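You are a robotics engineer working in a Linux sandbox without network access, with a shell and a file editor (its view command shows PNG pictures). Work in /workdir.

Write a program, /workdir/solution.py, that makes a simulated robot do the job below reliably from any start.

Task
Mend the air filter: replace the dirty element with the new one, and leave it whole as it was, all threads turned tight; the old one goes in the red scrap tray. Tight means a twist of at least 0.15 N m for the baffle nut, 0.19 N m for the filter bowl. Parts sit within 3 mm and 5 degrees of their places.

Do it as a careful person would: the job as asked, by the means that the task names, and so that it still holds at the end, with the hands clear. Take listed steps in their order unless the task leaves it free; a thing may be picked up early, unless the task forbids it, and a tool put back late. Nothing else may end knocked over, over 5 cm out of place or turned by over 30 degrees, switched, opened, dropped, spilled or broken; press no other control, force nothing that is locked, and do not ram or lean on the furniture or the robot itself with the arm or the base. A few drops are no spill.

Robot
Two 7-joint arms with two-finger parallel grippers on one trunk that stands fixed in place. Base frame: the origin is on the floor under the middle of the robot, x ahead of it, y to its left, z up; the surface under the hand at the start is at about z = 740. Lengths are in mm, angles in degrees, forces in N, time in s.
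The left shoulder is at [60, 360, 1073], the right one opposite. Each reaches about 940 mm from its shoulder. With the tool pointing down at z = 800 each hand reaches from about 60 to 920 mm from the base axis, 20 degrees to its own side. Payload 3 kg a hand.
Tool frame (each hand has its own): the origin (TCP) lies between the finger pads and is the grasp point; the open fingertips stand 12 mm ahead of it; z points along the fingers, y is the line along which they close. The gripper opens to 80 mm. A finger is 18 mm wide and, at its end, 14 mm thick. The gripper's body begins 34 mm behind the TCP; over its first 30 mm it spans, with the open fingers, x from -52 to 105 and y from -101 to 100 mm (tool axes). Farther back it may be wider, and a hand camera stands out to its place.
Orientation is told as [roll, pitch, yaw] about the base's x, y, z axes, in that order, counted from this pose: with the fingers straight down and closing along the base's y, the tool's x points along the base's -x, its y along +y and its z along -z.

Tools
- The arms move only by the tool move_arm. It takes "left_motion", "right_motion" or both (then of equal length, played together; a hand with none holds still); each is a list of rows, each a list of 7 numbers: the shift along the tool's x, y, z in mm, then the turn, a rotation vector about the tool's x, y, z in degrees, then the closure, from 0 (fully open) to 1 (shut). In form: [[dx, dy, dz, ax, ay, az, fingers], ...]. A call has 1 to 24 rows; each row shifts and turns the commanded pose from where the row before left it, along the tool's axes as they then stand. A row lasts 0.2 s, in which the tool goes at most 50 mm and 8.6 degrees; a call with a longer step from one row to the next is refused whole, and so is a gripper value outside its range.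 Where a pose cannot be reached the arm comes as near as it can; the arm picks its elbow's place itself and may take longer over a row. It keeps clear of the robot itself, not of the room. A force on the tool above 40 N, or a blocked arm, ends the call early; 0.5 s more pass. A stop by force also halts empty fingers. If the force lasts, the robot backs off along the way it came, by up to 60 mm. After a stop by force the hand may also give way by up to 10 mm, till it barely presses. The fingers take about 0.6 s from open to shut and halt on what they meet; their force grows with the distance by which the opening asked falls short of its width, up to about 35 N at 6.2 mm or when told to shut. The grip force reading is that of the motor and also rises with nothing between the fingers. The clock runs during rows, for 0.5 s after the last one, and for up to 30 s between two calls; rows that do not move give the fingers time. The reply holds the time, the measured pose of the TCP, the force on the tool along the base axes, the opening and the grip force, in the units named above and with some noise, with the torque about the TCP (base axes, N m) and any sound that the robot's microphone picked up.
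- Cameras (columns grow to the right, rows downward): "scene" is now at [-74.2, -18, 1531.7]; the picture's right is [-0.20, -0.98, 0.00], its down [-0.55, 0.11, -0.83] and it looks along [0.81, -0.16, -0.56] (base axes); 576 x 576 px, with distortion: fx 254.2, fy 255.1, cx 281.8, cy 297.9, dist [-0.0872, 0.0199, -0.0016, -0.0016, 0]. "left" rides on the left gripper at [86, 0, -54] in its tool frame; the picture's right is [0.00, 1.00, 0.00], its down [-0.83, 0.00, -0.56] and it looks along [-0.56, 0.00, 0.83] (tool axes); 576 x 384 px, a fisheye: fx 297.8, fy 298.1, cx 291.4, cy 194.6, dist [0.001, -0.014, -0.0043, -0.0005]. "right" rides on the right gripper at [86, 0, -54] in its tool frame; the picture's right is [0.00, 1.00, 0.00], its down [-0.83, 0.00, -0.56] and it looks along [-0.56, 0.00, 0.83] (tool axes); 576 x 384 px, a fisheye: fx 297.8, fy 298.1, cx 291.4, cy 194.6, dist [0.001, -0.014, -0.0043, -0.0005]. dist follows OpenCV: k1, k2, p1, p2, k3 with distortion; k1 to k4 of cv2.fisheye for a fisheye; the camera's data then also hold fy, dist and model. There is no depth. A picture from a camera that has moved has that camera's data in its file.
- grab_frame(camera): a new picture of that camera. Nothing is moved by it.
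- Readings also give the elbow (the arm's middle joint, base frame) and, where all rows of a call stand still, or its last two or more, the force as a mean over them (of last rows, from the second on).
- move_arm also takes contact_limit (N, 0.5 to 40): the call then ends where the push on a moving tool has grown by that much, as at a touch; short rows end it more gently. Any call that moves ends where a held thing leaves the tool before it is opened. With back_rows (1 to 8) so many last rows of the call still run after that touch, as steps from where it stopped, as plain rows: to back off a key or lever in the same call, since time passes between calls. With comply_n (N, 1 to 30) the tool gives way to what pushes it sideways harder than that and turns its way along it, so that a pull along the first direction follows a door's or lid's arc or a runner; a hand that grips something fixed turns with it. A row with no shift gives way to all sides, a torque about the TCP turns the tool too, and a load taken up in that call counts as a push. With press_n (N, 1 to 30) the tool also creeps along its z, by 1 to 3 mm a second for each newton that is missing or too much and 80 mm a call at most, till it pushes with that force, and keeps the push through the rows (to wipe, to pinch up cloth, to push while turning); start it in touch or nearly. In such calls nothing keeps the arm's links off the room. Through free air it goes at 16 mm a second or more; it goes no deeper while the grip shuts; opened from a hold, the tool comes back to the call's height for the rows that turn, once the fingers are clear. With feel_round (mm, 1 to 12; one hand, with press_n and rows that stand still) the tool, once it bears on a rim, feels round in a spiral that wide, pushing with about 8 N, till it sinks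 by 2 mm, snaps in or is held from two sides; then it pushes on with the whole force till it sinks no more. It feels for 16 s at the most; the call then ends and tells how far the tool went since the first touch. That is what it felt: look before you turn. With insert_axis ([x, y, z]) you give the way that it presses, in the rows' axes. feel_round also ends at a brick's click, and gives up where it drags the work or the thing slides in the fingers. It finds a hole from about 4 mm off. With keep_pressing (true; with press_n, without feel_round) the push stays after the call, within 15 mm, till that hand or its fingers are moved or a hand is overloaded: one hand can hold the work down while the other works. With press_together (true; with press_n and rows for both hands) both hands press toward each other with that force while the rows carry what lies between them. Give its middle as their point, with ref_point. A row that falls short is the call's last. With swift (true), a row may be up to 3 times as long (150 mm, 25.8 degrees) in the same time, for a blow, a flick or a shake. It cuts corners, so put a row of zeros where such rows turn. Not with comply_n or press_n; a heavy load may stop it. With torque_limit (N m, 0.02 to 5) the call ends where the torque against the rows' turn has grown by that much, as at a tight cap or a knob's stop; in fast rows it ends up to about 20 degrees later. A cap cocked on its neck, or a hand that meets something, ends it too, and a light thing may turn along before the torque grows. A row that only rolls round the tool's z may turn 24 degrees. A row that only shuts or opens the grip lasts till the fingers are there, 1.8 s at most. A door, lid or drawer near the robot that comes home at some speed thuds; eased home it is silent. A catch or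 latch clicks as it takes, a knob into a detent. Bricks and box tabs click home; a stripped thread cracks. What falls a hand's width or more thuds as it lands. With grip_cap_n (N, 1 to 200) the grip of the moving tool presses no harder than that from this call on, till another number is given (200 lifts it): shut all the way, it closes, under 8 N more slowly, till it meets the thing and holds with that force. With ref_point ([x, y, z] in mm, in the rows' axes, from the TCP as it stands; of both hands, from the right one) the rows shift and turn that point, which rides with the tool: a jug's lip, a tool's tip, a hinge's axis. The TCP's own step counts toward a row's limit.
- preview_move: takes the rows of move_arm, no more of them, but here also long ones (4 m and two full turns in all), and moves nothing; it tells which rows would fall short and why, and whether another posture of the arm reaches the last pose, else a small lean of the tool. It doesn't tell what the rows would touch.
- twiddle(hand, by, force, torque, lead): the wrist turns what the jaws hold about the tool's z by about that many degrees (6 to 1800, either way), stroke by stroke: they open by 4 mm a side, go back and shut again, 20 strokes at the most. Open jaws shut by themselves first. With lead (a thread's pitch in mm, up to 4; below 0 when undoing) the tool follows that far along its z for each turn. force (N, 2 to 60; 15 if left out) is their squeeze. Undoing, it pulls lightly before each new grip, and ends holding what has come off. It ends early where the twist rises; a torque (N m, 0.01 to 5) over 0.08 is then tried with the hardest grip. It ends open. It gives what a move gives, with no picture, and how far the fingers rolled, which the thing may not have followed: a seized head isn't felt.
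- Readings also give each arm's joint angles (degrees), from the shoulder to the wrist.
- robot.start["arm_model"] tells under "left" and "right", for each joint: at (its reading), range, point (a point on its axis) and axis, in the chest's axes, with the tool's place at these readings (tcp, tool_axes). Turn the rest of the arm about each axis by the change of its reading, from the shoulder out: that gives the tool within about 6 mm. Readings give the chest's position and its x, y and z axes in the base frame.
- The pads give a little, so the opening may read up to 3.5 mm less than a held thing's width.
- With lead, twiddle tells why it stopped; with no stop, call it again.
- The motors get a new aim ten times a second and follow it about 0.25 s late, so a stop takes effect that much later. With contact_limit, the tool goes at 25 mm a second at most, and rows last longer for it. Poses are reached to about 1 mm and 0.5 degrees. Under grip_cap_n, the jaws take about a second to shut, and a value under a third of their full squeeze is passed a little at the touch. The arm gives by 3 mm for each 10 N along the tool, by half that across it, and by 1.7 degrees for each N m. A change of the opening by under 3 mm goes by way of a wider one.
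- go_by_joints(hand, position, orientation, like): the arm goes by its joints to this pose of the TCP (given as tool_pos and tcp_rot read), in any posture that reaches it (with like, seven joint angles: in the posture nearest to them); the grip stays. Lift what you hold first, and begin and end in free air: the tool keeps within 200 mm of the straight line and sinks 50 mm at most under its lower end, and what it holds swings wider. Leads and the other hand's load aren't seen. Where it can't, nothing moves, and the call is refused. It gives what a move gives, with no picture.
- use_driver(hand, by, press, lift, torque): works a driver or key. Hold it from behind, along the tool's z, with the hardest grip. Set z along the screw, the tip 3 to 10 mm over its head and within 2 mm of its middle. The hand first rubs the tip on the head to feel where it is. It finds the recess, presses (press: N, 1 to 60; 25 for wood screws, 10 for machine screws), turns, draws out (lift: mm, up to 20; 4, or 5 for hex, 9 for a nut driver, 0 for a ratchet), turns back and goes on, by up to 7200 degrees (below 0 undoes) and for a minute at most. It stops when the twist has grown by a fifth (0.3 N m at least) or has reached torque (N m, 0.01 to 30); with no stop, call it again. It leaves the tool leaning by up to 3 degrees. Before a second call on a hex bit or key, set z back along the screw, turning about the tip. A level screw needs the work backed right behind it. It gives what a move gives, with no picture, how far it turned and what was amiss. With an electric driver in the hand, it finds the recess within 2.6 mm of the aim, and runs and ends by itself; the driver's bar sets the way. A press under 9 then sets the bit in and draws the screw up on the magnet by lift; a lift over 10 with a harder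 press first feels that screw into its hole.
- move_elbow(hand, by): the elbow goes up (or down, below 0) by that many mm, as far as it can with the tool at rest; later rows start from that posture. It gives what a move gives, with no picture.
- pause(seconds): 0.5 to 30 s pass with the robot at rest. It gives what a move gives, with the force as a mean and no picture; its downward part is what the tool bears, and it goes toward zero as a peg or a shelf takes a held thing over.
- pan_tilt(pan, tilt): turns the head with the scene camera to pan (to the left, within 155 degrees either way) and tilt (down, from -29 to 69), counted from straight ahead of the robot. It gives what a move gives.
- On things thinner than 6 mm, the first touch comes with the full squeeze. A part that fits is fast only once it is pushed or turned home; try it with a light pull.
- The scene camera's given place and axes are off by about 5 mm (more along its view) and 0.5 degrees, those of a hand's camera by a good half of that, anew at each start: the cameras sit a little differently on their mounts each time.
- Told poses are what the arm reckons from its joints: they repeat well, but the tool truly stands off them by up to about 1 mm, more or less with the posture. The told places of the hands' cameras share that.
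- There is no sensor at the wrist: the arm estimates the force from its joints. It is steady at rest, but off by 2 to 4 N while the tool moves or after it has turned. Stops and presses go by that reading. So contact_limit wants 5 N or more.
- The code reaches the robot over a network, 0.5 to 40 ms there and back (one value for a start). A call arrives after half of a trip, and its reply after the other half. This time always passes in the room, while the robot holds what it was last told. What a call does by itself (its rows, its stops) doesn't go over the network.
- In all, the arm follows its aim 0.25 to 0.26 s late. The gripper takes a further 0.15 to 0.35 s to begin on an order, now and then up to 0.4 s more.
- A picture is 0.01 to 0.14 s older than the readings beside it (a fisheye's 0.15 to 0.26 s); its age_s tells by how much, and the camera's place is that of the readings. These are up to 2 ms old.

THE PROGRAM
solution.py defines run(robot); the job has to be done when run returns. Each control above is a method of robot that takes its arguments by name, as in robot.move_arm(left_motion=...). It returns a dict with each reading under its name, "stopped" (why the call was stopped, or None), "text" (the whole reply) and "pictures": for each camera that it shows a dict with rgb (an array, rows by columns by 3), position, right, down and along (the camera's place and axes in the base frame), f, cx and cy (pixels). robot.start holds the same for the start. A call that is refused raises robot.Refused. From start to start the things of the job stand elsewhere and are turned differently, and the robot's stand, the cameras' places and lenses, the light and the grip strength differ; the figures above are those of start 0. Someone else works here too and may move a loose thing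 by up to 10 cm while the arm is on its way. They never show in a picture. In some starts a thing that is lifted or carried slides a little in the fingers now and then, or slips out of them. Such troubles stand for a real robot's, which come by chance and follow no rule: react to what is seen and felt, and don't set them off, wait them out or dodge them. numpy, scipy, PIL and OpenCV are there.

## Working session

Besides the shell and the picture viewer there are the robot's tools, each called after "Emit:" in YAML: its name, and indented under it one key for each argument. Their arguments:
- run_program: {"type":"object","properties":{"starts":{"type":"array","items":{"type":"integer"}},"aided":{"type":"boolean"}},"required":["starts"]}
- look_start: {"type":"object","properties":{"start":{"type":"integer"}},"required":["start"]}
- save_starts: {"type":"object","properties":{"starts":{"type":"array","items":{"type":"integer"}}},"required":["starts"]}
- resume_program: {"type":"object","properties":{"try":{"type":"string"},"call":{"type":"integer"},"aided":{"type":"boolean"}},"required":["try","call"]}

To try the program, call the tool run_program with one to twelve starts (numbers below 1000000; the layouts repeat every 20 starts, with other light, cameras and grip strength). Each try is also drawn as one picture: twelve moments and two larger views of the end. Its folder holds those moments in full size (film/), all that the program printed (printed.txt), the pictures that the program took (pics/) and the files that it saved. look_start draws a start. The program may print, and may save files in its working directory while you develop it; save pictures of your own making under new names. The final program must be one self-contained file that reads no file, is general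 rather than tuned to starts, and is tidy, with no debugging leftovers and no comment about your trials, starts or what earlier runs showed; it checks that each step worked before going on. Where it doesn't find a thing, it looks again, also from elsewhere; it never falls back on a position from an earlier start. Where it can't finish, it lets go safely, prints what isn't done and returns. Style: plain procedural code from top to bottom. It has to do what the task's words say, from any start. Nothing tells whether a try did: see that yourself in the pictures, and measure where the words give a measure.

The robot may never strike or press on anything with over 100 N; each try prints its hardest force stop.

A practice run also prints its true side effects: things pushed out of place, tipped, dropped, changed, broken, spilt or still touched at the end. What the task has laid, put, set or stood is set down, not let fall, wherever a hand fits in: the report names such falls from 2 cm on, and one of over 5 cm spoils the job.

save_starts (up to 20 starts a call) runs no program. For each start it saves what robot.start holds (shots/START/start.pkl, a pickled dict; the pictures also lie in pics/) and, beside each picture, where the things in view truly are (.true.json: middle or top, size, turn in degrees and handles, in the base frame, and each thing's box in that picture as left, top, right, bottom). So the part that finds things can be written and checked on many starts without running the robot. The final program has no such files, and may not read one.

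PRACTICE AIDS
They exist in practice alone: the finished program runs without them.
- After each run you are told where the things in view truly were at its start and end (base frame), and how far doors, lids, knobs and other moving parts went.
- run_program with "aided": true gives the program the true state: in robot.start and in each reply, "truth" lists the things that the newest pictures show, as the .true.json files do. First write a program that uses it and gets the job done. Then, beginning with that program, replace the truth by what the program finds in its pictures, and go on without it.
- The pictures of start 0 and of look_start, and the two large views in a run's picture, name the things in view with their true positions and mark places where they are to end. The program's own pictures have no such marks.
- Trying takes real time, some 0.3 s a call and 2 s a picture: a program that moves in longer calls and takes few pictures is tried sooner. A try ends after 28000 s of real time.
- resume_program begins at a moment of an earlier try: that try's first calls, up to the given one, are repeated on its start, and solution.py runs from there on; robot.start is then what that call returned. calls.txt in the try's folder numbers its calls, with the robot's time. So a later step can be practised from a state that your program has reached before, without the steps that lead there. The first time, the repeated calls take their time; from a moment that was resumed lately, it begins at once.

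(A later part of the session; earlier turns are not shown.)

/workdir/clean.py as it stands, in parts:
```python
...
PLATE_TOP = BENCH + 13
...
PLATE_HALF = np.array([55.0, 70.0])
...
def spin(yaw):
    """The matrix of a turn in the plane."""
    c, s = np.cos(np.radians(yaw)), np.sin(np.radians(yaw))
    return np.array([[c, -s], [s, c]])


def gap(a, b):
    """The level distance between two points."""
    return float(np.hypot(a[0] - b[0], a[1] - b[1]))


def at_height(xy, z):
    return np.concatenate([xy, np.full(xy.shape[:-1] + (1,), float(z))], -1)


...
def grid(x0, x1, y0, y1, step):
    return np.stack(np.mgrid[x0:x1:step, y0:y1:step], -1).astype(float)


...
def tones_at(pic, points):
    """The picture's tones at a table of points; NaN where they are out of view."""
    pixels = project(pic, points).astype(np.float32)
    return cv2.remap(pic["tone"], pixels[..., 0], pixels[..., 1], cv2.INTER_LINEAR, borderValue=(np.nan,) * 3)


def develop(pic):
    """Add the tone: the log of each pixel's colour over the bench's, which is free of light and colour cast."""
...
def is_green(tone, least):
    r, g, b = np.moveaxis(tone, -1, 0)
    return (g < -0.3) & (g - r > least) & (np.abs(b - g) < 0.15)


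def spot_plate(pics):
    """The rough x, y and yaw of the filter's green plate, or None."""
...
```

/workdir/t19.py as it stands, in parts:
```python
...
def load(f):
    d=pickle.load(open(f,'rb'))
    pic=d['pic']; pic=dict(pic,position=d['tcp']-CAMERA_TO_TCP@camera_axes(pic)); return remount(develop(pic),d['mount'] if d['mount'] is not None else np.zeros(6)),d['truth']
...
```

Emit:
run_program:
  starts: [146,148,150,153,154,155,157,158,161,163,165,171]

```text
start 146: the program ran to its end; ended at 522 s after 353 calls; force stops 0; side effects: none; picture: runs/056_start146/film.png
truly, at the start (base frame, mm): new element middle [517.0, 157.0, 758.0], turned 9.0 degrees; baffle nut middle [603.0, 60.0, 851.0], turned -90.0 degrees; filter bowl middle [603.0, 60.0, 839.0], turned -90.0 degrees; dirty element middle [603.0, 60.0, 825.0], turned -90.0 degrees; red scrap tray top [570.0, -192.0, 745.0], turned -89.0 degrees; white spares tray middle [622.0, 321.0, 747.0], turned -90.0 degrees; red scrap tray middle [570.0, -192.0, 752.0], turned -89.0 degrees; leaflet middle [818.0, 118.0, 873.0], turned -93.0 degrees; orange t-shirt middle [601.0, 591.0, 780.0], its own corners (two of the hem, then the upper outer ends) [[646.0, 532.0, 745.0], [598.0, 568.0, 745.0], [608.0, 690.0, 745.0], [685.0, 553.0, 745.0]], the middle of its top edge [595.0, 616.0, 801.0], 17% lying open; blue t-shirt middle [602.0, -469.0, 780.0], its own corners (two of the hem, then the upper outer ends) [[647.0, -528.0, 745.0], [598.0, -492.0, 745.0], [609.0, -370.0, 745.0], [685.0, -507.0, 745.0]], the middle of its top edge [595.0, -444.0, 801.0], 17% lying open; filter head middle [603.0, 60.0, 795.0], turned -90.0 degrees; shirt basket middle [600.0, 595.0,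 765.0], turned -90.0 degrees; shirt basket middle [600.0, -465.0, 765.0], turned -90.0 degrees
truly, at the end (base frame, mm): new element middle [603.0, 61.0, 825.0], turned 29.0 degrees; baffle nut middle [603.0, 61.0, 851.0], turned 86.0 degrees; filter bowl middle [603.0, 61.0, 839.0], turned 108.0 degrees; dirty element middle [570.0, -193.0, 763.0], turned -90.0 degrees; red scrap tray top [570.0, -192.0, 745.0], turned -89.0 degrees; blue t-shirt middle [602.0, -469.0, 780.0], its own corners (two of the hem, then the upper outer ends) [[647.0, -528.0, 745.0], [598.0, -492.0, 745.0], [609.0, -370.0, 745.0], [685.0, -507.0, 745.0]], the middle of its top edge [595.0, -444.0, 801.0], 17% lying open; orange t-shirt middle [601.0, 591.0, 780.0], its own corners (two of the hem, then the upper outer ends) [[646.0, 532.0, 745.0], [598.0, 568.0, 745.0], [608.0, 690.0, 745.0], [685.0, 553.0, 745.0]], the middle of its top edge [595.0, 616.0, 801.0], 17% lying open; shirt basket middle [600.0, -465.0, 765.0], turned -90.0 degrees; shirt basket middle [600.0, 595.0, 765.0], turned -90.0 degrees; white spares tray middle [622.0, 321.0, 747.0], turned -90.0 degrees; red scrap tray middle [570.0, -192.0, 752.0], turned -89.0 degrees
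The baffle nut is tight, at about 0.28 N m.
The filter bowl is tight, at about 0.31 N m.
The air filter is mended.

start 148: the program ran to its end; ended at 632 s after 442 calls; force stops 0; side effects: none; picture: runs/056_start148/film.png
truly, at the start (base frame, mm): new element middle [699.0, 128.0, 758.0], turned 136.0 degrees; baffle nut middle [703.0, 10.0, 851.0], turned -90.0 degrees; filter bowl middle [703.0, 10.0, 839.0], turned -90.0 degrees; dirty element middle [703.0, 10.0, 825.0], turned -90.0 degrees; red scrap tray top [722.0, -262.0, 745.0], turned -72.0 degrees; white spares tray middle [678.0, 273.0, 747.0], turned -79.0 degrees; filter head middle [703.0, 10.0, 795.0], turned -90.0 degrees; leaflet middle [933.0, 70.0, 873.0], turned -82.0 degrees; red scrap tray middle [722.0, -262.0, 752.0], turned -72.0 degrees; orange t-shirt middle [701.0, 542.0, 780.0], its own corners (two of the hem, then the upper outer ends) [[746.0, 482.0, 745.0], [698.0, 518.0, 745.0], [708.0, 640.0, 745.0], [785.0, 503.0, 745.0]], the middle of its top edge [695.0, 566.0, 801.0], 17% lying open; shirt basket middle [700.0, 545.0, 765.0], turned -90.0 degrees
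truly, at the end (base frame, mm): new element middle [703.0, 10.0, 825.0], turned -175.0 degrees; baffle nut middle [703.0, 10.0, 851.0], turned -101.0 degrees; filter bowl middle [703.0, 10.0, 839.0], turned -58.0 degrees; dirty element middle [723.0, -262.0, 763.0], turned -90.0 degrees; red scrap tray top [722.0, -262.0, 745.0], turned -72.0 degrees; orange t-shirt middle [701.0, 542.0, 780.0], its own corners (two of the hem, then the upper outer ends) [[746.0, 482.0, 745.0], [698.0, 518.0, 745.0], [708.0, 640.0, 745.0], [785.0, 503.0, 745.0]], the middle of its top edge [695.0, 566.0, 801.0], 17% lying open; blue t-shirt middle [702.0, -518.0, 780.0], its own corners (two of the hem, then the upper outer ends) [[747.0, -578.0, 745.0], [698.0, -542.0, 745.0], [709.0, -420.0, 745.0], [785.0, -557.0, 745.0]], the middle of its top edge [695.0, -494.0, 801.0], 17% lying open; shirt basket middle [700.0, -515.0, 765.0], turned -90.0 degrees; shirt basket middle [700.0, 545.0, 765.0], turned -90.0 degrees
The baffle nut is tight, at about 0.27 N m.
The filter bowl is tight, at about 0.32 N m.
The air filter is mended.

start 150: the program ran to its end; ended at 532 s after 355 calls; force stops 0; side effects: none; picture: runs/056_start150/film.png
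truly, at the start (base frame, mm): new element middle [448.0, 116.0, 758.0], turned -115.0 degrees; baffle nut middle [603.0, -40.0, 851.0], turned -90.0 degrees; filter bowl middle [603.0, -40.0, 839.0], turned -90.0 degrees; dirty element middle [603.0, -40.0, 825.0], turned -90.0 degrees; red scrap tray top [579.0, -244.0, 745.0], turned -81.0 degrees; white spares tray middle [631.0, 220.0, 747.0], turned -86.0 degrees; red scrap tray middle [579.0, -244.0, 752.0], turned -81.0 degrees; filter head middle [603.0, -40.0, 795.0], turned -90.0 degrees; leaflet middle [841.0, -98.0, 873.0], turned -85.0 degrees; orange t-shirt middle [602.0, 491.0, 780.0], its own corners (two of the hem, then the upper outer ends) [[646.0, 432.0, 745.0], [598.0, 468.0, 745.0], [608.0, 590.0, 745.0], [685.0, 453.0, 745.0]], the middle of its top edge [595.0, 516.0, 801.0], 17% lying open
truly, at the end (base frame, mm): new element middle [600.0, -42.0, 825.0], turned -113.0 degrees; baffle nut middle [599.0, -42.0, 851.0], turned 76.0 degrees; filter bowl middle [599.0, -42.0, 839.0], turned 89.0 degrees; dirty element middle [579.0, -243.0, 763.0], turned -90.0 degrees; red scrap tray top [579.0, -244.0, 745.0], turned -81.0 degrees; orange t-shirt middle [602.0, 491.0, 780.0], its own corners (two of the hem, then the upper outer ends) [[646.0, 432.0, 745.0], [598.0, 468.0, 745.0], [608.0, 590.0, 745.0], [685.0, 453.0, 745.0]], the middle of its top edge [595.0, 516.0, 801.0], 17% lying open; blue t-shirt middle [602.0, -569.0, 780.0], its own corners (two of the hem, then the upper outer ends) [[647.0, -628.0, 745.0], [598.0, -592.0, 745.0], [609.0, -470.0, 745.0], [685.0, -607.0, 745.0]], the middle of its top edge [595.0, -544.0, 801.0], 17% lying open; shirt basket middle [600.0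, 495.0, 765.0], turned -90.0 degrees; shirt basket middle [600.0, -565.0, 765.0], turned -90.0 degrees; red scrap tray middle [579.0, -244.0, 752.0], turned -81.0 degrees
The baffle nut is tight, at about 0.26 N m.
The filter bowl is tight, at about 0.28 N m.
The air filter is mended.

start 153: the program ran to its end; ended at 535 s after 351 calls; force stops 0; side effects: none; picture: runs/056_start153/film.png
truly, at the start (base frame, mm): new element middle [490.0, 168.0, 758.0], turned -96.0 degrees; baffle nut middle [703.0, 10.0, 851.0], turned -90.0 degrees; filter bowl middle [703.0, 10.0, 839.0], turned -90.0 degrees; dirty element middle [703.0, 10.0, 825.0], turned -90.0 degrees; red scrap tray top [683.0, -213.0, 745.0], turned -64.0 degrees; red scrap tray middle [683.0, -213.0, 752.0], turned -64.0 degrees; white spares tray middle [752.0, 270.0, 747.0], turned -107.0 degrees; filter head middle [703.0, 10.0, 795.0], turned -90.0 degrees; blue t-shirt middle [702.0, -518.0, 780.0], its own corners (two of the hem, then the upper outer ends) [[747.0, -578.0, 745.0], [698.0, -542.0, 745.0], [709.0, -420.0, 745.0], [785.0, -557.0, 745.0]], the middle of its top edge [695.0, -494.0, 801.0], 17% lying open; shirt basket middle [700.0, -515.0, 765.0], turned -90.0 degrees; orange t-shirt middle [701.0, 542.0, 780.0], its own corners (two of the hem, then the upper outer ends) [[746.0, 482.0, 745.0], [698.0, 518.0, 745.0], [708.0, 640.0, 745.0], [785.0, 503.0, 745.0]], the middle of its top edge [695.0, 566.0, 801.0], 17% lying open
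truly, at the end (base frame, mm): new element middle [703.0, 9.0, 825.0], turned -96.0 degrees; baffle nut middle [703.0, 10.0, 851.0], turned 73.0 degrees; filter bowl middle [703.0, 10.0, 839.0], turned 95.0 degrees; dirty element middle [683.0, -213.0, 763.0], turned -89.0 degrees; red scrap tray top [683.0, -213.0, 745.0], turned -64.0 degrees; blue t-shirt middle [702.0, -518.0, 780.0], its own corners (two of the hem, then the upper outer ends) [[747.0, -578.0, 745.0], [698.0, -542.0, 745.0], [709.0, -420.0, 745.0], [785.0, -557.0, 745.0]], the middle of its top edge [695.0, -494.0, 801.0], 17% lying open; orange t-shirt middle [701.0, 542.0, 780.0], its own corners (two of the hem, then the upper outer ends) [[746.0, 482.0, 745.0], [698.0, 518.0, 745.0], [708.0, 640.0, 745.0], [785.0, 503.0, 745.0]], the middle of its top edge [695.0, 566.0, 801.0], 17% lying open; shirt basket middle [700.0, -515.0, 765.0], turned -90.0 degrees; shirt basket middle [700.0, 545.0, 765.0], turned -90.0 degrees
The baffle nut is tight, at about 0.29 N m.
The filter bowl is tight, at about 0.30 N m.
The air filter is mended.

start 154: the program ran to its end; ended at 524 s after 349 calls; force stops 0; side effects: none; picture: runs/056_start154/film.png
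truly, at the start (base frame, mm): new element middle [650.0, 50.0, 758.0], turned 118.0 degrees; baffle nut middle [653.0, -90.0, 851.0], turned -90.0 degrees; filter bowl middle [653.0, -90.0, 839.0], turned -90.0 degrees; dirty element middle [653.0, -90.0, 825.0], turned -90.0 degrees; red scrap tray top [605.0, -314.0, 745.0], turned -105.0 degrees; red scrap tray middle [605.0, -314.0, 752.0], turned -105.0 degrees; white spares tray middle [634.0, 183.0, 747.0], turned -81.0 degrees; blue t-shirt middle [652.0, -619.0, 780.0], its own corners (two of the hem, then the upper outer ends) [[697.0, -678.0, 745.0], [649.0, -642.0, 745.0], [659.0, -520.0, 745.0], [735.0, -657.0, 745.0]], the middle of its top edge [645.0, -594.0, 801.0], 17% lying open; orange t-shirt middle [652.0, 441.0, 780.0], its own corners (two of the hem, then the upper outer ends) [[696.0, 382.0, 745.0], [648.0, 418.0, 745.0], [658.0, 540.0, 745.0], [735.0, 403.0, 745.0]], the middle of its top edge [645.0, 466.0, 801.0], 17% lying open; shirt basket middle [650.0, -615.0, 765.0], turned -90.0 degrees; filter head middle [653.0, -90.0, 795.0], turned -90.0 degrees; shirt basket middle [650.0, 445.0, 765.0], turned -90.0 degrees; leaflet middle [863.0, -74.0, 873.0], turned -85.0 degrees
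truly, at the end (base frame, mm): new element middle [653.0, -90.0, 825.0], turned 169.0 degrees; baffle nut middle [653.0, -90.0, 851.0], turned 71.0 degrees; filter bowl middle [653.0, -90.0, 839.0], turned 94.0 degrees; dirty element middle [604.0, -315.0, 763.0], turned -90.0 degrees; red scrap tray top [605.0, -314.0, 745.0], turned -105.0 degrees; orange t-shirt middle [652.0, 441.0, 780.0], its own corners (two of the hem, then the upper outer ends) [[696.0, 382.0, 745.0], [648.0, 418.0, 745.0], [658.0, 540.0, 745.0], [735.0, 403.0, 745.0]], the middle of its top edge [645.0, 466.0, 801.0], 17% lying open; shirt basket middle [650.0, 445.0, 765.0], turned -90.0 degrees; blue t-shirt middle [652.0, -619.0, 780.0], its own corners (two of the hem, then the upper outer ends) [[697.0, -678.0, 745.0], [649.0, -642.0, 745.0], [659.0, -520.0, 745.0], [735.0, -657.0, 745.0]], the middle of its top edge [645.0, -594.0, 801.0], 17% lying open; red scrap tray middle [605.0, -314.0, 752.0], turned -105.0 degrees; shirt basket middle [650.0, -615.0, 765.0], turned -90.0 degrees
The baffle nut is tight, at about 0.22 N m.
The filter bowl is tight, at about 0.29 N m.
The air filter is mended.

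start 155: the program ran to its end; ended at 532 s after 359 calls; force stops 0; side effects: none; picture: runs/056_start155/film.png
truly, at the start (base frame, mm): new element middle [523.0, 26.0, 758.0], turned 82.0 degrees; baffle nut middle [603.0, -90.0, 851.0], turned -90.0 degrees; filter bowl middle [603.0, -90.0, 839.0], turned -90.0 degrees; dirty element middle [603.0, -90.0, 825.0], turned -90.0 degrees; red scrap tray top [583.0, -372.0, 745.0], turned -78.0 degrees; white spares tray middle [580.0, 192.0, 747.0], turned -77.0 degrees; orange t-shirt middle [602.0, 441.0, 780.0], its own corners (two of the hem, then the upper outer ends) [[646.0, 382.0, 745.0], [598.0, 418.0, 745.0], [608.0, 540.0, 745.0], [685.0, 403.0, 745.0]], the middle of its top edge [595.0, 466.0, 801.0], 17% lying open; red scrap tray middle [583.0, -372.0, 752.0], turned -78.0 degrees; filter head middle [603.0, -90.0, 795.0], turned -90.0 degrees; shirt basket middle [600.0, 445.0, 765.0], turned -90.0 degrees; leaflet middle [844.0, -109.0, 873.0], turned -89.0 degrees; blue t-shirt middle [602.0, -619.0, 780.0], its own corners (two of the hem, then the upper outer ends) [[647.0, -678.0, 745.0], [599.0, -642.0, 745.0], [609.0, -520.0, 745.0], [685.0, -657.0, 745.0]], the middle of its top edge [595.0, -594.0, 801.0], 17% lying open; shirt basket middle [600.0, -615.0, 765.0], turned -90.0 degrees
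truly, at the end (base frame, mm): new element middle [600.0, -88.0, 825.0], turned 104.0 degrees; baffle nut middle [600.0, -89.0, 851.0], turned 69.0 degrees; filter bowl middle [600.0, -89.0, 839.0], turned 91.0 degrees; dirty element middle [582.0, -372.0, 763.0], turned -140.0 degrees; red scrap tray top [583.0, -372.0, 745.0], turned -78.0 degrees; orange t-shirt middle [602.0, 441.0, 780.0], its own corners (two of the hem, then the upper outer ends) [[646.0, 382.0, 745.0], [598.0, 418.0, 745.0], [608.0, 540.0, 745.0], [685.0, 403.0, 745.0]], the middle of its top edge [595.0, 466.0, 801.0], 17% lying open; blue t-shirt middle [602.0, -619.0, 780.0], its own corners (two of the hem, then the upper outer ends) [[647.0, -678.0, 745.0], [599.0, -642.0, 745.0], [609.0, -520.0, 745.0], [685.0, -657.0, 745.0]], the middle of its top edge [595.0, -594.0, 801.0], 17% lying open; shirt basket middle [600.0, 445.0, 765.0], turned -90.0 degrees; red scrap tray middle [583.0, -372.0, 752.0], turned -78.0 degrees; shirt basket middle [600.0, -615.0, 765.0], turned -90.0 degrees
The baffle nut is tight, at about 0.24 N m.
The filter bowl is tight, at about 0.32 N m.
The air filter is mended.

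start 157: the program ran to its end; ended at 548 s after 374 calls; force stops 0; side effects: none; picture: runs/056_start157/film.png
truly, at the start (base frame, mm): new element middle [666.0, 257.0, 763.0], turned -89.0 degrees; baffle nut middle [653.0, 10.0, 851.0], turned -90.0 degrees; filter bowl middle [653.0, 10.0, 839.0], turned -90.0 degrees; dirty element middle [653.0, 10.0, 825.0], turned -90.0 degrees; red scrap tray top [655.0, -206.0, 745.0], turned -83.0 degrees; white spares tray middle [650.0, 222.0, 747.0], turned -76.0 degrees; red scrap tray middle [655.0, -206.0, 752.0], turned -83.0 degrees; orange t-shirt middle [652.0, 541.0, 780.0], its own corners (two of the hem, then the upper outer ends) [[696.0, 482.0, 745.0], [648.0, 518.0, 745.0], [659.0, 640.0, 745.0], [735.0, 502.0, 745.0]], the middle of its top edge [645.0, 566.0, 801.0], 17% lying open; filter head middle [653.0, 10.0, 795.0], turned -90.0 degrees
truly, at the end (base frame, mm): new element middle [653.0, 10.0, 825.0], turned -88.0 degrees; baffle nut middle [653.0, 10.0, 851.0], turned -93.0 degrees; filter bowl middle [653.0, 10.0, 839.0], turned -69.0 degrees; dirty element middle [655.0, -205.0, 763.0], turned -90.0 degrees; red scrap tray top [655.0, -206.0, 745.0], turned -83.0 degrees; blue t-shirt middle [652.0, -519.0, 780.0], its own corners (two of the hem, then the upper outer ends) [[696.0, -578.0, 745.0], [648.0, -542.0, 745.0], [659.0, -420.0, 745.0], [735.0, -558.0, 745.0]], the middle of its top edge [645.0, -494.0, 801.0], 17% lying open; orange t-shirt middle [652.0, 541.0, 780.0], its own corners (two of the hem, then the upper outer ends) [[696.0, 482.0, 745.0], [648.0, 518.0, 745.0], [659.0, 640.0, 745.0], [735.0, 502.0, 745.0]], the middle of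 its top edge [645.0, 566.0, 801.0], 17% lying open; shirt basket middle [650.0, -515.0, 765.0], turned -90.0 degrees; shirt basket middle [650.0, 545.0, 765.0], turned -90.0 degrees
The baffle nut is tight, at about 0.23 N m.
The filter bowl is tight, at about 0.29 N m.
The air filter is mended.

start 158: the program ran to its end; ended at 564 s after 371 calls; force stops 0; side effects: none; picture: runs/056_start158/film.png
truly, at the start (base frame, mm): new element middle [634.0, 190.0, 763.0], turned -112.0 degrees; baffle nut middle [653.0, -90.0, 851.0], turned -90.0 degrees; filter bowl middle [653.0, -90.0, 839.0], turned -90.0 degrees; dirty element middle [653.0, -90.0, 825.0], turned -90.0 degrees; red scrap tray top [618.0, -371.0, 745.0], turned -64.0 degrees; red scrap tray middle [618.0, -371.0, 752.0], turned -64.0 degrees; white spares tray middle [654.0, 167.0, 747.0], turned -93.0 degrees; filter head middle [653.0, -90.0, 795.0], turned -90.0 degrees; orange t-shirt middle [652.0, 441.0, 780.0], its own corners (two of the hem, then the upper outer ends) [[696.0, 382.0, 745.0], [648.0, 418.0, 745.0], [658.0, 540.0, 745.0], [735.0, 403.0, 745.0]], the middle of its top edge [645.0, 466.0, 801.0], 17% lying open; blue t-shirt middle [652.0, -619.0, 780.0], its own corners (two of the hem, then the upper outer ends) [[697.0, -678.0, 745.0], [649.0, -642.0, 745.0], [659.0, -520.0, 745.0], [735.0, -657.0, 745.0]], the middle of its top edge [645.0, -594.0, 801.0], 17% lying open; shirt basket middle [650.0, -615.0, 765.0], turned -90.0 degrees; shirt basket middle [650.0, 445.0, 765.0], turned -90.0 degrees
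truly, at the end (base frame, mm): new element middle [653.0, -89.0, 825.0], turned -72.0 degrees; baffle nut middle [652.0, -89.0, 851.0], turned -95.0 degrees; filter bowl middle [652.0, -89.0, 839.0], turned -71.0 degrees; dirty element middle [616.0, -371.0, 763.0], turned -130.0 degrees; red scrap tray top [618.0, -371.0, 745.0], turned -64.0 degrees; orange t-shirt middle [652.0, 441.0, 780.0], its own corners (two of the hem, then the upper outer ends) [[696.0, 382.0, 745.0], [648.0, 418.0, 745.0], [658.0, 540.0, 745.0], [735.0, 403.0, 745.0]], the middle of its top edge [645.0, 466.0, 801.0], 17% lying open; shirt basket middle [650.0, 445.0, 765.0], turned -90.0 degrees; blue t-shirt middle [652.0, -619.0, 780.0], its own corners (two of the hem, then the upper outer ends) [[697.0, -678.0, 745.0], [649.0, -642.0, 745.0], [659.0, -520.0, 745.0], [735.0, -657.0, 745.0]], the middle of its top edge [645.0, -594.0, 801.0], 17% lying open; red scrap tray middle [618.0, -371.0, 752.0], turned -64.0 degrees; shirt basket middle [650.0, -615.0, 765.0], turned -90.0 degrees
The baffle nut is tight, at about 0.33 N m.
The filter bowl is tight, at about 0.38 N m.
The air filter is mended.

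start 161: the program ran to its end; ended at 600 s after 415 calls; force stops 0; side effects: none; picture: runs/056_start161/film.png
truly, at the start (base frame, mm): new element middle [600.0, 409.0, 758.0], turned -154.0 degrees; baffle nut middle [653.0, 60.0, 851.0], turned -90.0 degrees; filter bowl middle [653.0, 60.0, 839.0], turned -90.0 degrees; dirty element middle [653.0, 60.0, 825.0], turned -90.0 degrees; red scrap tray top [665.0, -177.0, 745.0], turned -123.0 degrees; red scrap tray middle [665.0, -177.0, 752.0], turned -123.0 degrees; white spares tray middle [638.0, 263.0, 747.0], turned -64.0 degrees; filter head middle [653.0, 60.0, 795.0], turned -90.0 degrees; blue t-shirt middle [652.0, -469.0, 780.0], its own corners (two of the hem, then the upper outer ends) [[697.0, -528.0, 745.0], [648.0, -492.0, 745.0], [659.0, -370.0, 745.0], [735.0, -507.0, 745.0]], the middle of its top edge [645.0, -444.0, 801.0], 17% lying open; shirt basket middle [650.0, -465.0, 765.0], turned -90.0 degrees; orange t-shirt middle [651.0, 591.0, 780.0], its own corners (two of the hem, then the upper outer ends) [[696.0, 532.0, 745.0], [648.0, 568.0, 745.0], [658.0, 690.0, 745.0], [735.0, 553.0, 745.0]], the middle of its top edge [645.0, 616.0, 801.0], 17% lying open
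truly, at the end (base frame, mm): new element middle [652.0, 60.0, 825.0], turned 162.0 degrees; baffle nut middle [652.0, 60.0, 851.0], turned -89.0 degrees; filter bowl middle [652.0, 60.0, 839.0], turned -68.0 degrees; dirty element middle [665.0, -177.0, 763.0], turned -90.0 degrees; red scrap tray top [665.0, -177.0, 745.0], turned -123.0 degrees; blue t-shirt middle [652.0, -469.0, 780.0], its own corners (two of the hem, then the upper outer ends) [[697.0, -528.0, 745.0], [648.0, -492.0, 745.0], [659.0, -370.0, 745.0], [735.0, -507.0, 745.0]], the middle of its top edge [645.0, -444.0, 801.0], 17% lying open; orange t-shirt middle [651.0, 591.0, 780.0], its own corners (two of the hem, then the upper outer ends) [[696.0, 532.0, 745.0], [648.0, 568.0, 745.0], [658.0, 690.0, 745.0], [735.0, 553.0, 745.0]], the middle of its top edge [645.0, 616.0, 801.0], 17% lying open; shirt basket middle [650.0, -465.0, 765.0], turned -90.0 degrees; shirt basket middle [650.0, 595.0, 765.0], turned -90.0 degrees; white spares tray middle [638.0, 263.0, 747.0], turned -64.0 degrees
Looking where the new element has got to.
The baffle nut is tight, at about 0.30 N m.
The filter bowl is tight, at about 0.37 N m.
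The air filter is mended.

start 163: the program ran to its end; ended at 532 s after 360 calls; force stops 0; side effects: none; picture: runs/056_start163/film.png
truly, at the start (base frame, mm): new element middle [422.0, 283.0, 758.0], turned -123.0 degrees; baffle nut middle [603.0, 110.0, 851.0], turned -90.0 degrees; filter bowl middle [603.0, 110.0, 839.0], turned -90.0 degrees; dirty element middle [603.0, 110.0, 825.0], turned -90.0 degrees; red scrap tray top [568.0, -187.0, 745.0], turned -78.0 degrees; red scrap tray middle [568.0, -187.0, 752.0], turned -78.0 degrees; blue t-shirt middle [602.0, -419.0, 780.0], its own corners (two of the hem, then the upper outer ends) [[647.0, -478.0, 745.0], [598.0, -442.0, 745.0], [609.0, -320.0, 745.0], [685.0, -457.0, 745.0]], the middle of its top edge [595.0, -394.0, 801.0], 17% lying open; shirt basket middle [600.0, -415.0, 765.0], turned -90.0 degrees; white spares tray middle [611.0, 359.0, 747.0], turned -97.0 degrees; filter head middle [603.0, 110.0, 795.0], turned -90.0 degrees; leaflet middle [807.0, 102.0, 873.0], turned -95.0 degrees; folded blue t-shirt middle [853.0, -382.0, 771.0], turned -89.0 degrees; folded blue t-shirt middle [861.0, -378.0, 750.0], turned -91.0 degrees; orange t-shirt middle [601.0, 641.0, 780.0], its own corners (two of the hem, then the upper outer ends) [[646.0, 582.0, 745.0], [598.0, 618.0, 745.0], [608.0, 740.0, 745.0], [685.0, 603.0, 745.0]], the middle of its top edge [595.0, 666.0, 801.0], 17% lying open
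truly, at the end (base frame, mm): new element middle [602.0, 111.0, 825.0], turned -124.0 degrees; baffle nut middle [602.0, 111.0, 851.0], turned 87.0 degrees; filter bowl middle [602.0, 111.0, 839.0], turned 113.0 degrees; dirty element middle [567.0, -187.0, 763.0], turned -149.0 degrees; red scrap tray top [568.0, -187.0, 745.0], turned -78.0 degrees; blue t-shirt middle [602.0, -419.0, 780.0], its own corners (two of the hem, then the upper outer ends) [[647.0, -478.0, 745.0], [598.0, -442.0, 745.0], [609.0, -320.0, 745.0], [685.0, -457.0, 745.0]], the middle of its top edge [595.0, -394.0, 801.0], 17% lying open; shirt basket middle [600.0, -415.0, 765.0], turned -90.0 degrees; orange t-shirt middle [601.0, 641.0, 780.0], its own corners (two of the hem, then the upper outer ends) [[646.0, 582.0, 745.0], [598.0, 618.0, 745.0], [608.0, 740.0, 745.0], [685.0, 603.0, 745.0]], the middle of its top edge [595.0, 666.0, 801.0], 17% lying open; shirt basket middle [600.0, 645.0, 765.0], turned -90.0 degrees; white spares tray middle [611.0, 359.0, 747.0], turned -97.0 degrees; red scrap tray middle [568.0, -187.0, 752.0], turned -78.0 degrees
The baffle nut is tight, at about 0.28 N m.
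The filter bowl is tight, at about 0.34 N m.
The air filter is mended.

start 165: the program ran to its end; ended at 539 s after 365 calls; force stops 0; side effects: none; picture: runs/056_start165/film.png
truly, at the start (base frame, mm): new element middle [671.0, 180.0, 758.0], turned -59.0 degrees; baffle nut middle [653.0, 60.0, 851.0], turned -90.0 degrees; filter bowl middle [653.0, 60.0, 839.0], turned -90.0 degrees; dirty element middle [653.0, 60.0, 825.0], turned -90.0 degrees; red scrap tray top [608.0, -148.0, 745.0], turned -82.0 degrees; white spares tray middle [667.0, 335.0, 747.0], turned -86.0 degrees; red scrap tray middle [608.0, -148.0, 752.0], turned -82.0 degrees; orange t-shirt middle [652.0, 591.0, 780.0], its own corners (two of the hem, then the upper outer ends) [[696.0, 532.0, 745.0], [648.0, 568.0, 745.0], [659.0, 690.0, 745.0], [735.0, 552.0, 745.0]], the middle of its top edge [645.0, 616.0, 801.0], 17% lying open; filter head middle [653.0, 60.0, 795.0], turned -90.0 degrees; blue t-shirt middle [652.0, -469.0, 780.0], its own corners (two of the hem, then the upper outer ends) [[696.0, -528.0, 745.0], [648.0, -492.0, 745.0], [659.0, -370.0, 745.0], [735.0, -508.0, 745.0]], the middle of its top edge [645.0, -444.0, 801.0], 17% lying open; shirt basket middle [650.0, 595.0, 765.0], turned -90.0 degrees; shirt basket middle [650.0, -465.0, 765.0], turned -90.0 degrees
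truly, at the end (base frame, mm): new element middle [653.0, 60.0, 825.0], turned -99.0 degrees; baffle nut middle [653.0, 60.0, 851.0], turned 85.0 degrees; filter bowl middle [653.0, 60.0, 839.0], turned 108.0 degrees; dirty element middle [606.0, -149.0, 763.0], turned -90.0 degrees; red scrap tray top [608.0, -148.0, 745.0], turned -82.0 degrees; blue t-shirt middle [652.0, -469.0, 780.0], its own corners (two of the hem, then the upper outer ends) [[696.0, -528.0, 745.0], [648.0, -492.0, 745.0], [659.0, -370.0, 745.0], [735.0, -508.0, 745.0]], the middle of its top edge [645.0, -444.0, 801.0], 17% lying open; orange t-shirt middle [652.0, 591.0, 780.0], its own corners (two of the hem, then the upper outer ends) [[696.0, 532.0, 745.0], [648.0, 568.0, 745.0], [659.0, 690.0, 745.0], [735.0, 552.0, 745.0]], the middle of its top edge [645.0, 616.0, 801.0], 17% lying open; shirt basket middle [650.0, -465.0, 765.0], turned -90.0 degrees; shirt basket middle [650.0, 595.0, 765.0], turned -90.0 degrees; white spares tray middle [667.0, 335.0, 747.0], turned -86.0 degrees
The baffle nut is tight, at about 0.32 N m.
The filter bowl is tight, at about 0.23 N m.
The air filter is mended.

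start 171: the program ran to its end; ended at 602 s after 406 calls; force stops 0; side effects: none; picture: runs/056_start171/film.png
truly, at the start (base frame, mm): new element middle [687.0, 171.0, 758.0], turned 129.0 degrees; baffle nut middle [753.0, 60.0, 851.0], turned -90.0 degrees; filter bowl middle [753.0, 60.0, 839.0], turned -90.0 degrees; dirty element middle [753.0, 60.0, 825.0], turned -90.0 degrees; red scrap tray top [725.0, -196.0, 745.0], turned -109.0 degrees; red scrap tray middle [725.0, -196.0, 752.0], turned -109.0 degrees; white spares tray middle [732.0, 346.0, 747.0], turned -70.0 degrees; blue t-shirt middle [752.0, -468.0, 780.0], its own corners (two of the hem, then the upper outer ends) [[797.0, -528.0, 745.0], [748.0, -492.0, 745.0], [759.0, -370.0, 745.0], [835.0, -507.0, 745.0]], the middle of its top edge [745.0, -444.0, 801.0], 17% lying open; filter head middle [753.0, 60.0, 795.0], turned -90.0 degrees; shirt basket middle [750.0, -465.0, 765.0], turned -90.0 degrees
truly, at the end (base frame, mm): new element middle [753.0, 61.0, 825.0], turned 158.0 degrees; baffle nut middle [753.0, 60.0, 851.0], turned 94.0 degrees; filter bowl middle [753.0, 60.0, 839.0], turned 114.0 degrees; dirty element middle [725.0, -196.0, 763.0], turned -80.0 degrees; red scrap tray top [725.0, -196.0, 745.0], turned -109.0 degrees; blue t-shirt middle [752.0, -468.0, 780.0], its own corners (two of the hem, then the upper outer ends) [[797.0, -528.0, 745.0], [748.0, -492.0, 745.0], [759.0, -370.0, 745.0], [835.0, -507.0, 745.0]], the middle of its top edge [745.0, -444.0, 801.0], 17% lying open; orange t-shirt middle [751.0, 592.0, 780.0], its own corners (two of the hem, then the upper outer ends) [[796.0, 532.0, 745.0], [748.0, 568.0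, 745.0], [758.0, 690.0, 745.0], [835.0, 553.0, 745.0]], the middle of its top edge [745.0, 616.0, 801.0], 17% lying open; shirt basket middle [750.0, -465.0, 765.0], turned -90.0 degrees
The baffle nut is tight, at about 0.27 N m.
The filter bowl is tight, at about 0.33 N m.
The air filter is mended.
```

```bash
cd /workdir; for s in 148 161 171; do awk '{print substr($4,1,2)}' runs/056_start$s/calls.txt | tr -d '\n' | sed -e 's/mo/m/g; s/pagr/G/g; s/pa/p/g; s/go/J/g; s/mmmp/N/g' | python -c "
import sys,itertools
print(''.join(k+(str(n) if n>1 else '') for k,g in itertools.groupby(sys.stdin.read()) for n in [len(list(g))]))"; done; cmp solution.py solution_056.py && echo same
```

```text
m2GmGm2GmGmGmGm2Gm2Gm2GmGm2Gm2Gm2Gm33GmGm12Gm57GmGm12Gm6Gm7GmGm2GmGm2Gm2Gm2GmGm6Gm6GmGm3GmGmGmGm6Gm48N15m3GmGm6Gm18N8m4GmGm
m2GmGm2GmGmGmGm2Gm2Gm2Gm32Gm57Gm6Gm7GmGm2GmGm2Gm2Gm2GmGm3GmGmGmGm8GmGmGmGm6Gm6GmGm6Gm48N12m3GmGm6Gm18N12m4GmGm
m2GmGm2GmGm2GmGm2Gm2Gm2Gm33Gm58Gm14GmGm2Gm2Gm2GmGm3GmGmGmGm6Gm7GmGm2GmGm6Gm6GmGm6Gm48N13m3GmGm6Gm18N8m4GmGm
same
```

View /workdir/runs/056_start161/film.png

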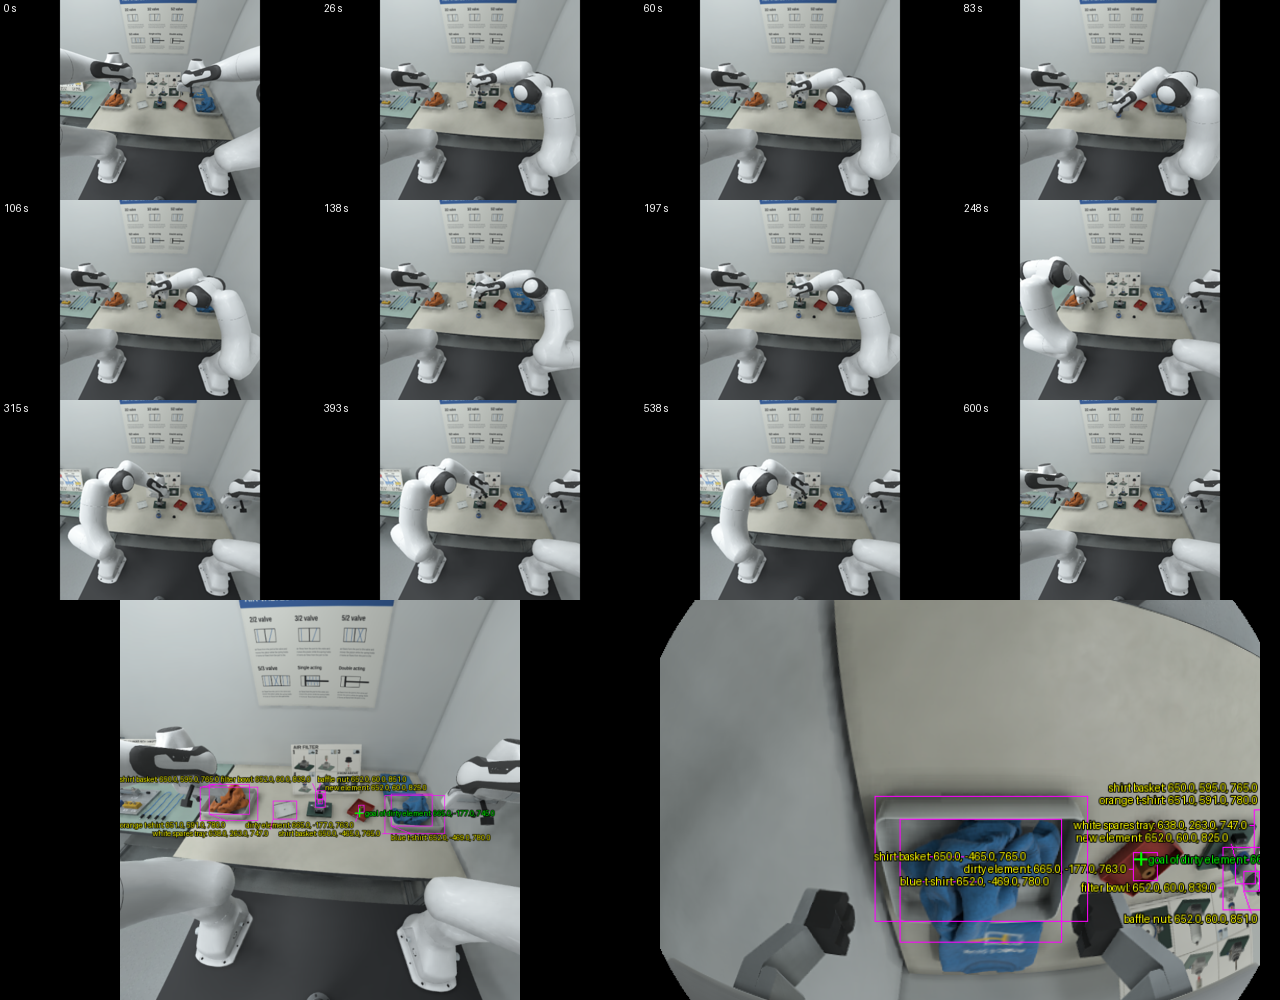

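```bash
cd /workdir; python - <<'E'
import glob,json,numpy as np
for s in (148,171,161):
    out=[]
    calls=[l.split() for l in open(f'runs/056_start{s}/calls.txt') if 'grab' in l]
    fs=[f for f in sorted(glob.glob(f'runs/056_start{s}/pics/*.json')) if not f.split('/')[-1].startswith('000')]
    for f in fs:
        d=json.load(open(f)); ax=np.array([d['right'],d['down'],d['along']]); t=np.array(d['position'])+np.array([0,41,93])@ax
        out.append(f"{f.split('/')[-1][:5]}({t[0]:.0f},{t[1]:.0f},{t[2]:.0f})")
    print(s,len(calls),[c[0] for c in calls][-30:]); print(*out)
E
```

```text
148 41 ['43', '47', '82', '85', '99', '158', '161', '175', '183', '192', '195', '199', '202', '206', '210', '214', '217', '225', '233', '236', '241', '244', '247', '250', '258', '371', '374', '382', '438', '441']
005_l(684,83,1030) 008_l(684,174,1030) 013_r(704,-218,1031) 017_r(703,-307,1031) 020_r(786,-121,1031) 024_r(787,-121,930) 028_r(788,-122,931) 033_r(787,-122,930) 038_r(703,10,1031) 041_r(704,10,931) 046_r(703,11,931) 050_r(704,11,931) 055_r(702,11,915) 099_r(542,11,964) 103_r(542,11,879) 120_r(702,12,915) 188_r(562,-148,916) 192_r(563,-148,801) 207_r(702,12,916) 216_r(725,-260,898) 226_r(701,-215,1030) 229_r(700,-306,1031) 233_l(702,11,1029) 236_l(702,11,931) 241_l(702,10,931) 245_l(703,11,930) 249_l(700,127,915) 252_l(700,127,827) 261_l(703,10,898) 270_l(564,-149,916) 273_l(562,-149,800) 279_l(542,-194,1030) 282_l(542,-105,1030) 285_l(466,-137,915) 288_l(465,-137,802) 297_l(703,9,887) 416_l(542,10,963) 420_l(543,10,878) 428_l(703,10,950) 487_r(701,-216,1030) 490_r(702,-306,1031)
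171 35 ['21', '25', '29', '33', '68', '128', '144', '147', '151', '155', '159', '162', '167', '170', '173', '176', '184', '193', '196', '200', '203', '211', '219', '222', '230', '335', '338', '346', '402', '405']
005_l(672,129,1030) 008_l(672,219,1030) 013_r(710,-155,1030) 017_r(709,-244,1031) 022_l(750,62,1031) 025_l(752,61,930) 030_l(752,62,930) 034_l(751,62,931) 039_l(753,61,915) 084_l(752,61,915) 156_l(753,61,915) 175_r(716,36,1030) 178_r(714,37,930) 182_r(716,37,931) 186_r(715,37,931) 191_r(535,-122,916) 194_r(534,-120,822) 200_r(514,-74,1031) 203_r(513,-165,1030) 206_r(453,-89,916) 209_r(453,-88,821) 218_r(728,-197,900) 228_r(705,-152,1031) 231_r(703,-242,1031) 235_l(686,172,915) 239_l(686,172,820) 247_l(752,60,897) 256_l(533,160,915) 259_l(533,160,801) 268_l(752,59,887) 380_l(592,21,964) 383_l(593,20,878) 391_l(752,60,949) 450_r(705,-151,1031) 453_r(706,-241,1031)
161 37 ['28', '32', '66', '125', '133', '142', '145', '149', '152', '156', '160', '164', '167', '172', '175', '178', '181', '191', '194', '197', '200', '208', '216', '219', '227', '328', '331', '339', '411', '414']
005_l(603,187,1031) 008_l(602,278,1030) 013_r(643,-134,1032) 017_r(644,-220,1030) 020_r(651,56,1031) 024_r(651,59,930) 028_r(651,58,930) 033_r(651,57,931) 038_r(652,60,915) 081_r(652,60,915) 152_r(651,60,916) 161_r(663,-176,899) 171_r(644,-133,1031) 174_r(644,-223,1030) 179_l(652,60,1030) 182_l(653,61,930) 186_l(652,61,929) 191_l(652,60,931) 195_l(602,407,915) 198_l(601,405,822) 204_l(581,361,1031) 207_l(581,451,1030) 210_l(558,358,915) 214_l(558,357,822) 225_l(538,311,1031) 228_l(538,402,1030) 231_l(556,359,915) 234_l(557,359,822) 243_l(652,61,897) 252_l(493,-99,916) 255_l(492,-99,801) 264_l(652,61,888) 371_l(494,61,962) 375_l(493,61,880) 383_l(652,62,948) 458_r(644,-132,1031) 461_r(644,-223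,1030)
```

Emit:
save_starts:
  starts: [148,200,201,202,203,204,205,206,207,208,209,210,211,212,213,214,215,216,217,218]

```text
shots/148: start.pkl, pics/000_scene.true.json, pics/000_right.true.json, pics/000_left.true.json
shots/200: start.pkl, pics/000_scene.true.json, pics/000_right.true.json, pics/000_left.true.json
shots/201: start.pkl, pics/000_scene.true.json, pics/000_right.true.json, pics/000_left.true.json
shots/202: start.pkl, pics/000_scene.true.json, pics/000_right.true.json, pics/000_left.true.json
shots/203: start.pkl, pics/000_scene.true.json, pics/000_right.true.json, pics/000_left.true.json
shots/204: start.pkl, pics/000_scene.true.json, pics/000_right.true.json, pics/000_left.true.json
shots/205: start.pkl, pics/000_scene.true.json, pics/000_right.true.json, pics/000_left.true.json
shots/206: start.pkl, pics/000_scene.true.json, pics/000_right.true.json, pics/000_left.true.json
shots/207: start.pkl, pics/000_scene.true.json, pics/000_right.true.json, pics/000_left.true.json
shots/208: start.pkl, pics/000_scene.true.json, pics/000_right.true.json, pics/000_left.true.json
shots/209: start.pkl, pics/000_scene.true.json, pics/000_right.true.json, pics/000_left.true.json
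shots/210: start.pkl, pics/000_scene.true.json, pics/000_right.true.json, pics/000_left.true.json
shots/211: start.pkl, pics/000_scene.true.json, pics/000_right.true.json, pics/000_left.true.json
shots/212: start.pkl, pics/000_scene.true.json, pics/000_right.true.json, pics/000_left.true.json
shots/213: start.pkl, pics/000_scene.true.json, pics/000_right.true.json, pics/000_left.true.json
shots/214: start.pkl, pics/000_scene.true.json, pics/000_right.true.json, pics/000_left.true.json
shots/215: start.pkl, pics/000_scene.true.json, pics/000_right.true.json, pics/000_left.true.json
shots/216: start.pkl, pics/000_scene.true.json, pics/000_right.true.json, pics/000_left.true.json
shots/217: start.pkl, pics/000_scene.true.json, pics/000_right.true.json, pics/000_left.true.json
shots/218: start.pkl, pics/000_scene.true.json, pics/000_right.true.json, pics/000_left.true.json
```

```bash
cd /workdir; ls shots | wc -l; cat > t23.py <<'E'
import glob,json,pickle,sys,numpy as np
import clean as N
np.set_printoptions(suppress=True,precision=2)
def load(d):
    st=pickle.load(open(d+'/start.pkl','rb')); pics={k:N.develop(p) for k,p in st['pictures'].items()}
    c=None
    for f in glob.glob(d+'/**/*.true.json',recursive=True):
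        t=json.load(open(f)); t=t.get('things',t) if isinstance(t,dict) else t
        for x in t:
            if x.get('name') in('filter head','filter bowl'): c=x['centre']
    return pics,c
if __name__=='__main__':
    n=0
    for d in sorted(glob.glob('shots/*')):
        pics,c=load(d); p=N.spot_plate(list(pics.values())); n+=1
        if p is None or N.gap(p,c)>15: print(d,p,c)
    print(n)
E
python t23.py
```

```text
40
shots/148 [948. -70. -90.] [703.0, 10.0, 795.0]
40
```

```bash
cd /workdir; cat > t24.py <<'E'
import cv2,numpy as np,glob
from clean import *
from t23 import load
def scores(pics):
    points = at_height(grid(300, 950, -450, 450, 4), PLATE_TOP)
    views = [tones_at(pic, points) for pic in pics]
    count = np.maximum(sum(view[..., 1] > -2.5 for view in views), 1)
    green = sum(is_green(view, 0.1) for view in views) / count
    light = sum(view.min(-1) > -0.3 for view in views) / count
    S=[]
    for yaw in range(-90, 90, 10):
        outside = (np.abs(grid(-120, 121, -120, 121, 4) @ spin(yaw)) - PLATE_HALF).max(-1)
        border, around = (outside > -20) & (outside < 0), (outside > 2) & (outside < 22)
        S.append(cv2.filter2D(green, -1, border / border.sum()) * cv2.filter2D(light, -1, around / around.sum()))
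    return points,views,np.max(S,0)
out=[]
for d in sorted(glob.glob('shots/*')):
    pics,c=load(d); P,V,S=scores(list(pics.values())); near=np.linalg.norm(P[...,:2]-c[:2],axis=-1)<60
    out.append(f"{d[6:]}:{S[near].max():.2f}/{S[~near].max():.2f}")
    if d.endswith('148'):
        im=np.hstack([np.vstack([np.nan_to_num(np.clip(np.exp(v)*170,0,255))[::-1,::-1],np.dstack([is_green(v,0.1)[::-1,::-1]*255]*3)]) for v in V]).astype(np.uint8)
        cv2.imwrite('/tmp/a.png',cv2.resize(im[...,::-1],None,fx=1.6,fy=1.6))
print(*out)
E
python t24.py
```

```text
0:0.52/0.35 1:0.51/0.34 10:0.56/0.30 11:0.55/0.28 12:0.52/0.41 13:0.53/0.34 14:0.52/0.27 148:0.46/0.47 15:0.59/0.33 16:0.55/0.28 17:0.56/0.26 18:0.47/0.24 19:0.50/0.27 2:0.56/0.40 200:0.57/0.24 201:0.53/0.30 202:0.45/0.31 203:0.50/0.36 204:0.54/0.27 205:0.52/0.35 206:0.51/0.40 207:0.47/0.40 208:0.51/0.34 209:0.59/0.32 210:0.61/0.35 211:0.48/0.26 212:0.52/0.45 213:0.50/0.31 214:0.59/0.31 215:0.46/0.31 216:0.52/0.27 217:0.54/0.30 218:0.56/0.26 3:0.53/0.26 4:0.57/0.27 5:0.53/0.30 6:0.52/0.37 7:0.53/0.33 8:0.52/0.29 9:0.55/0.32
```

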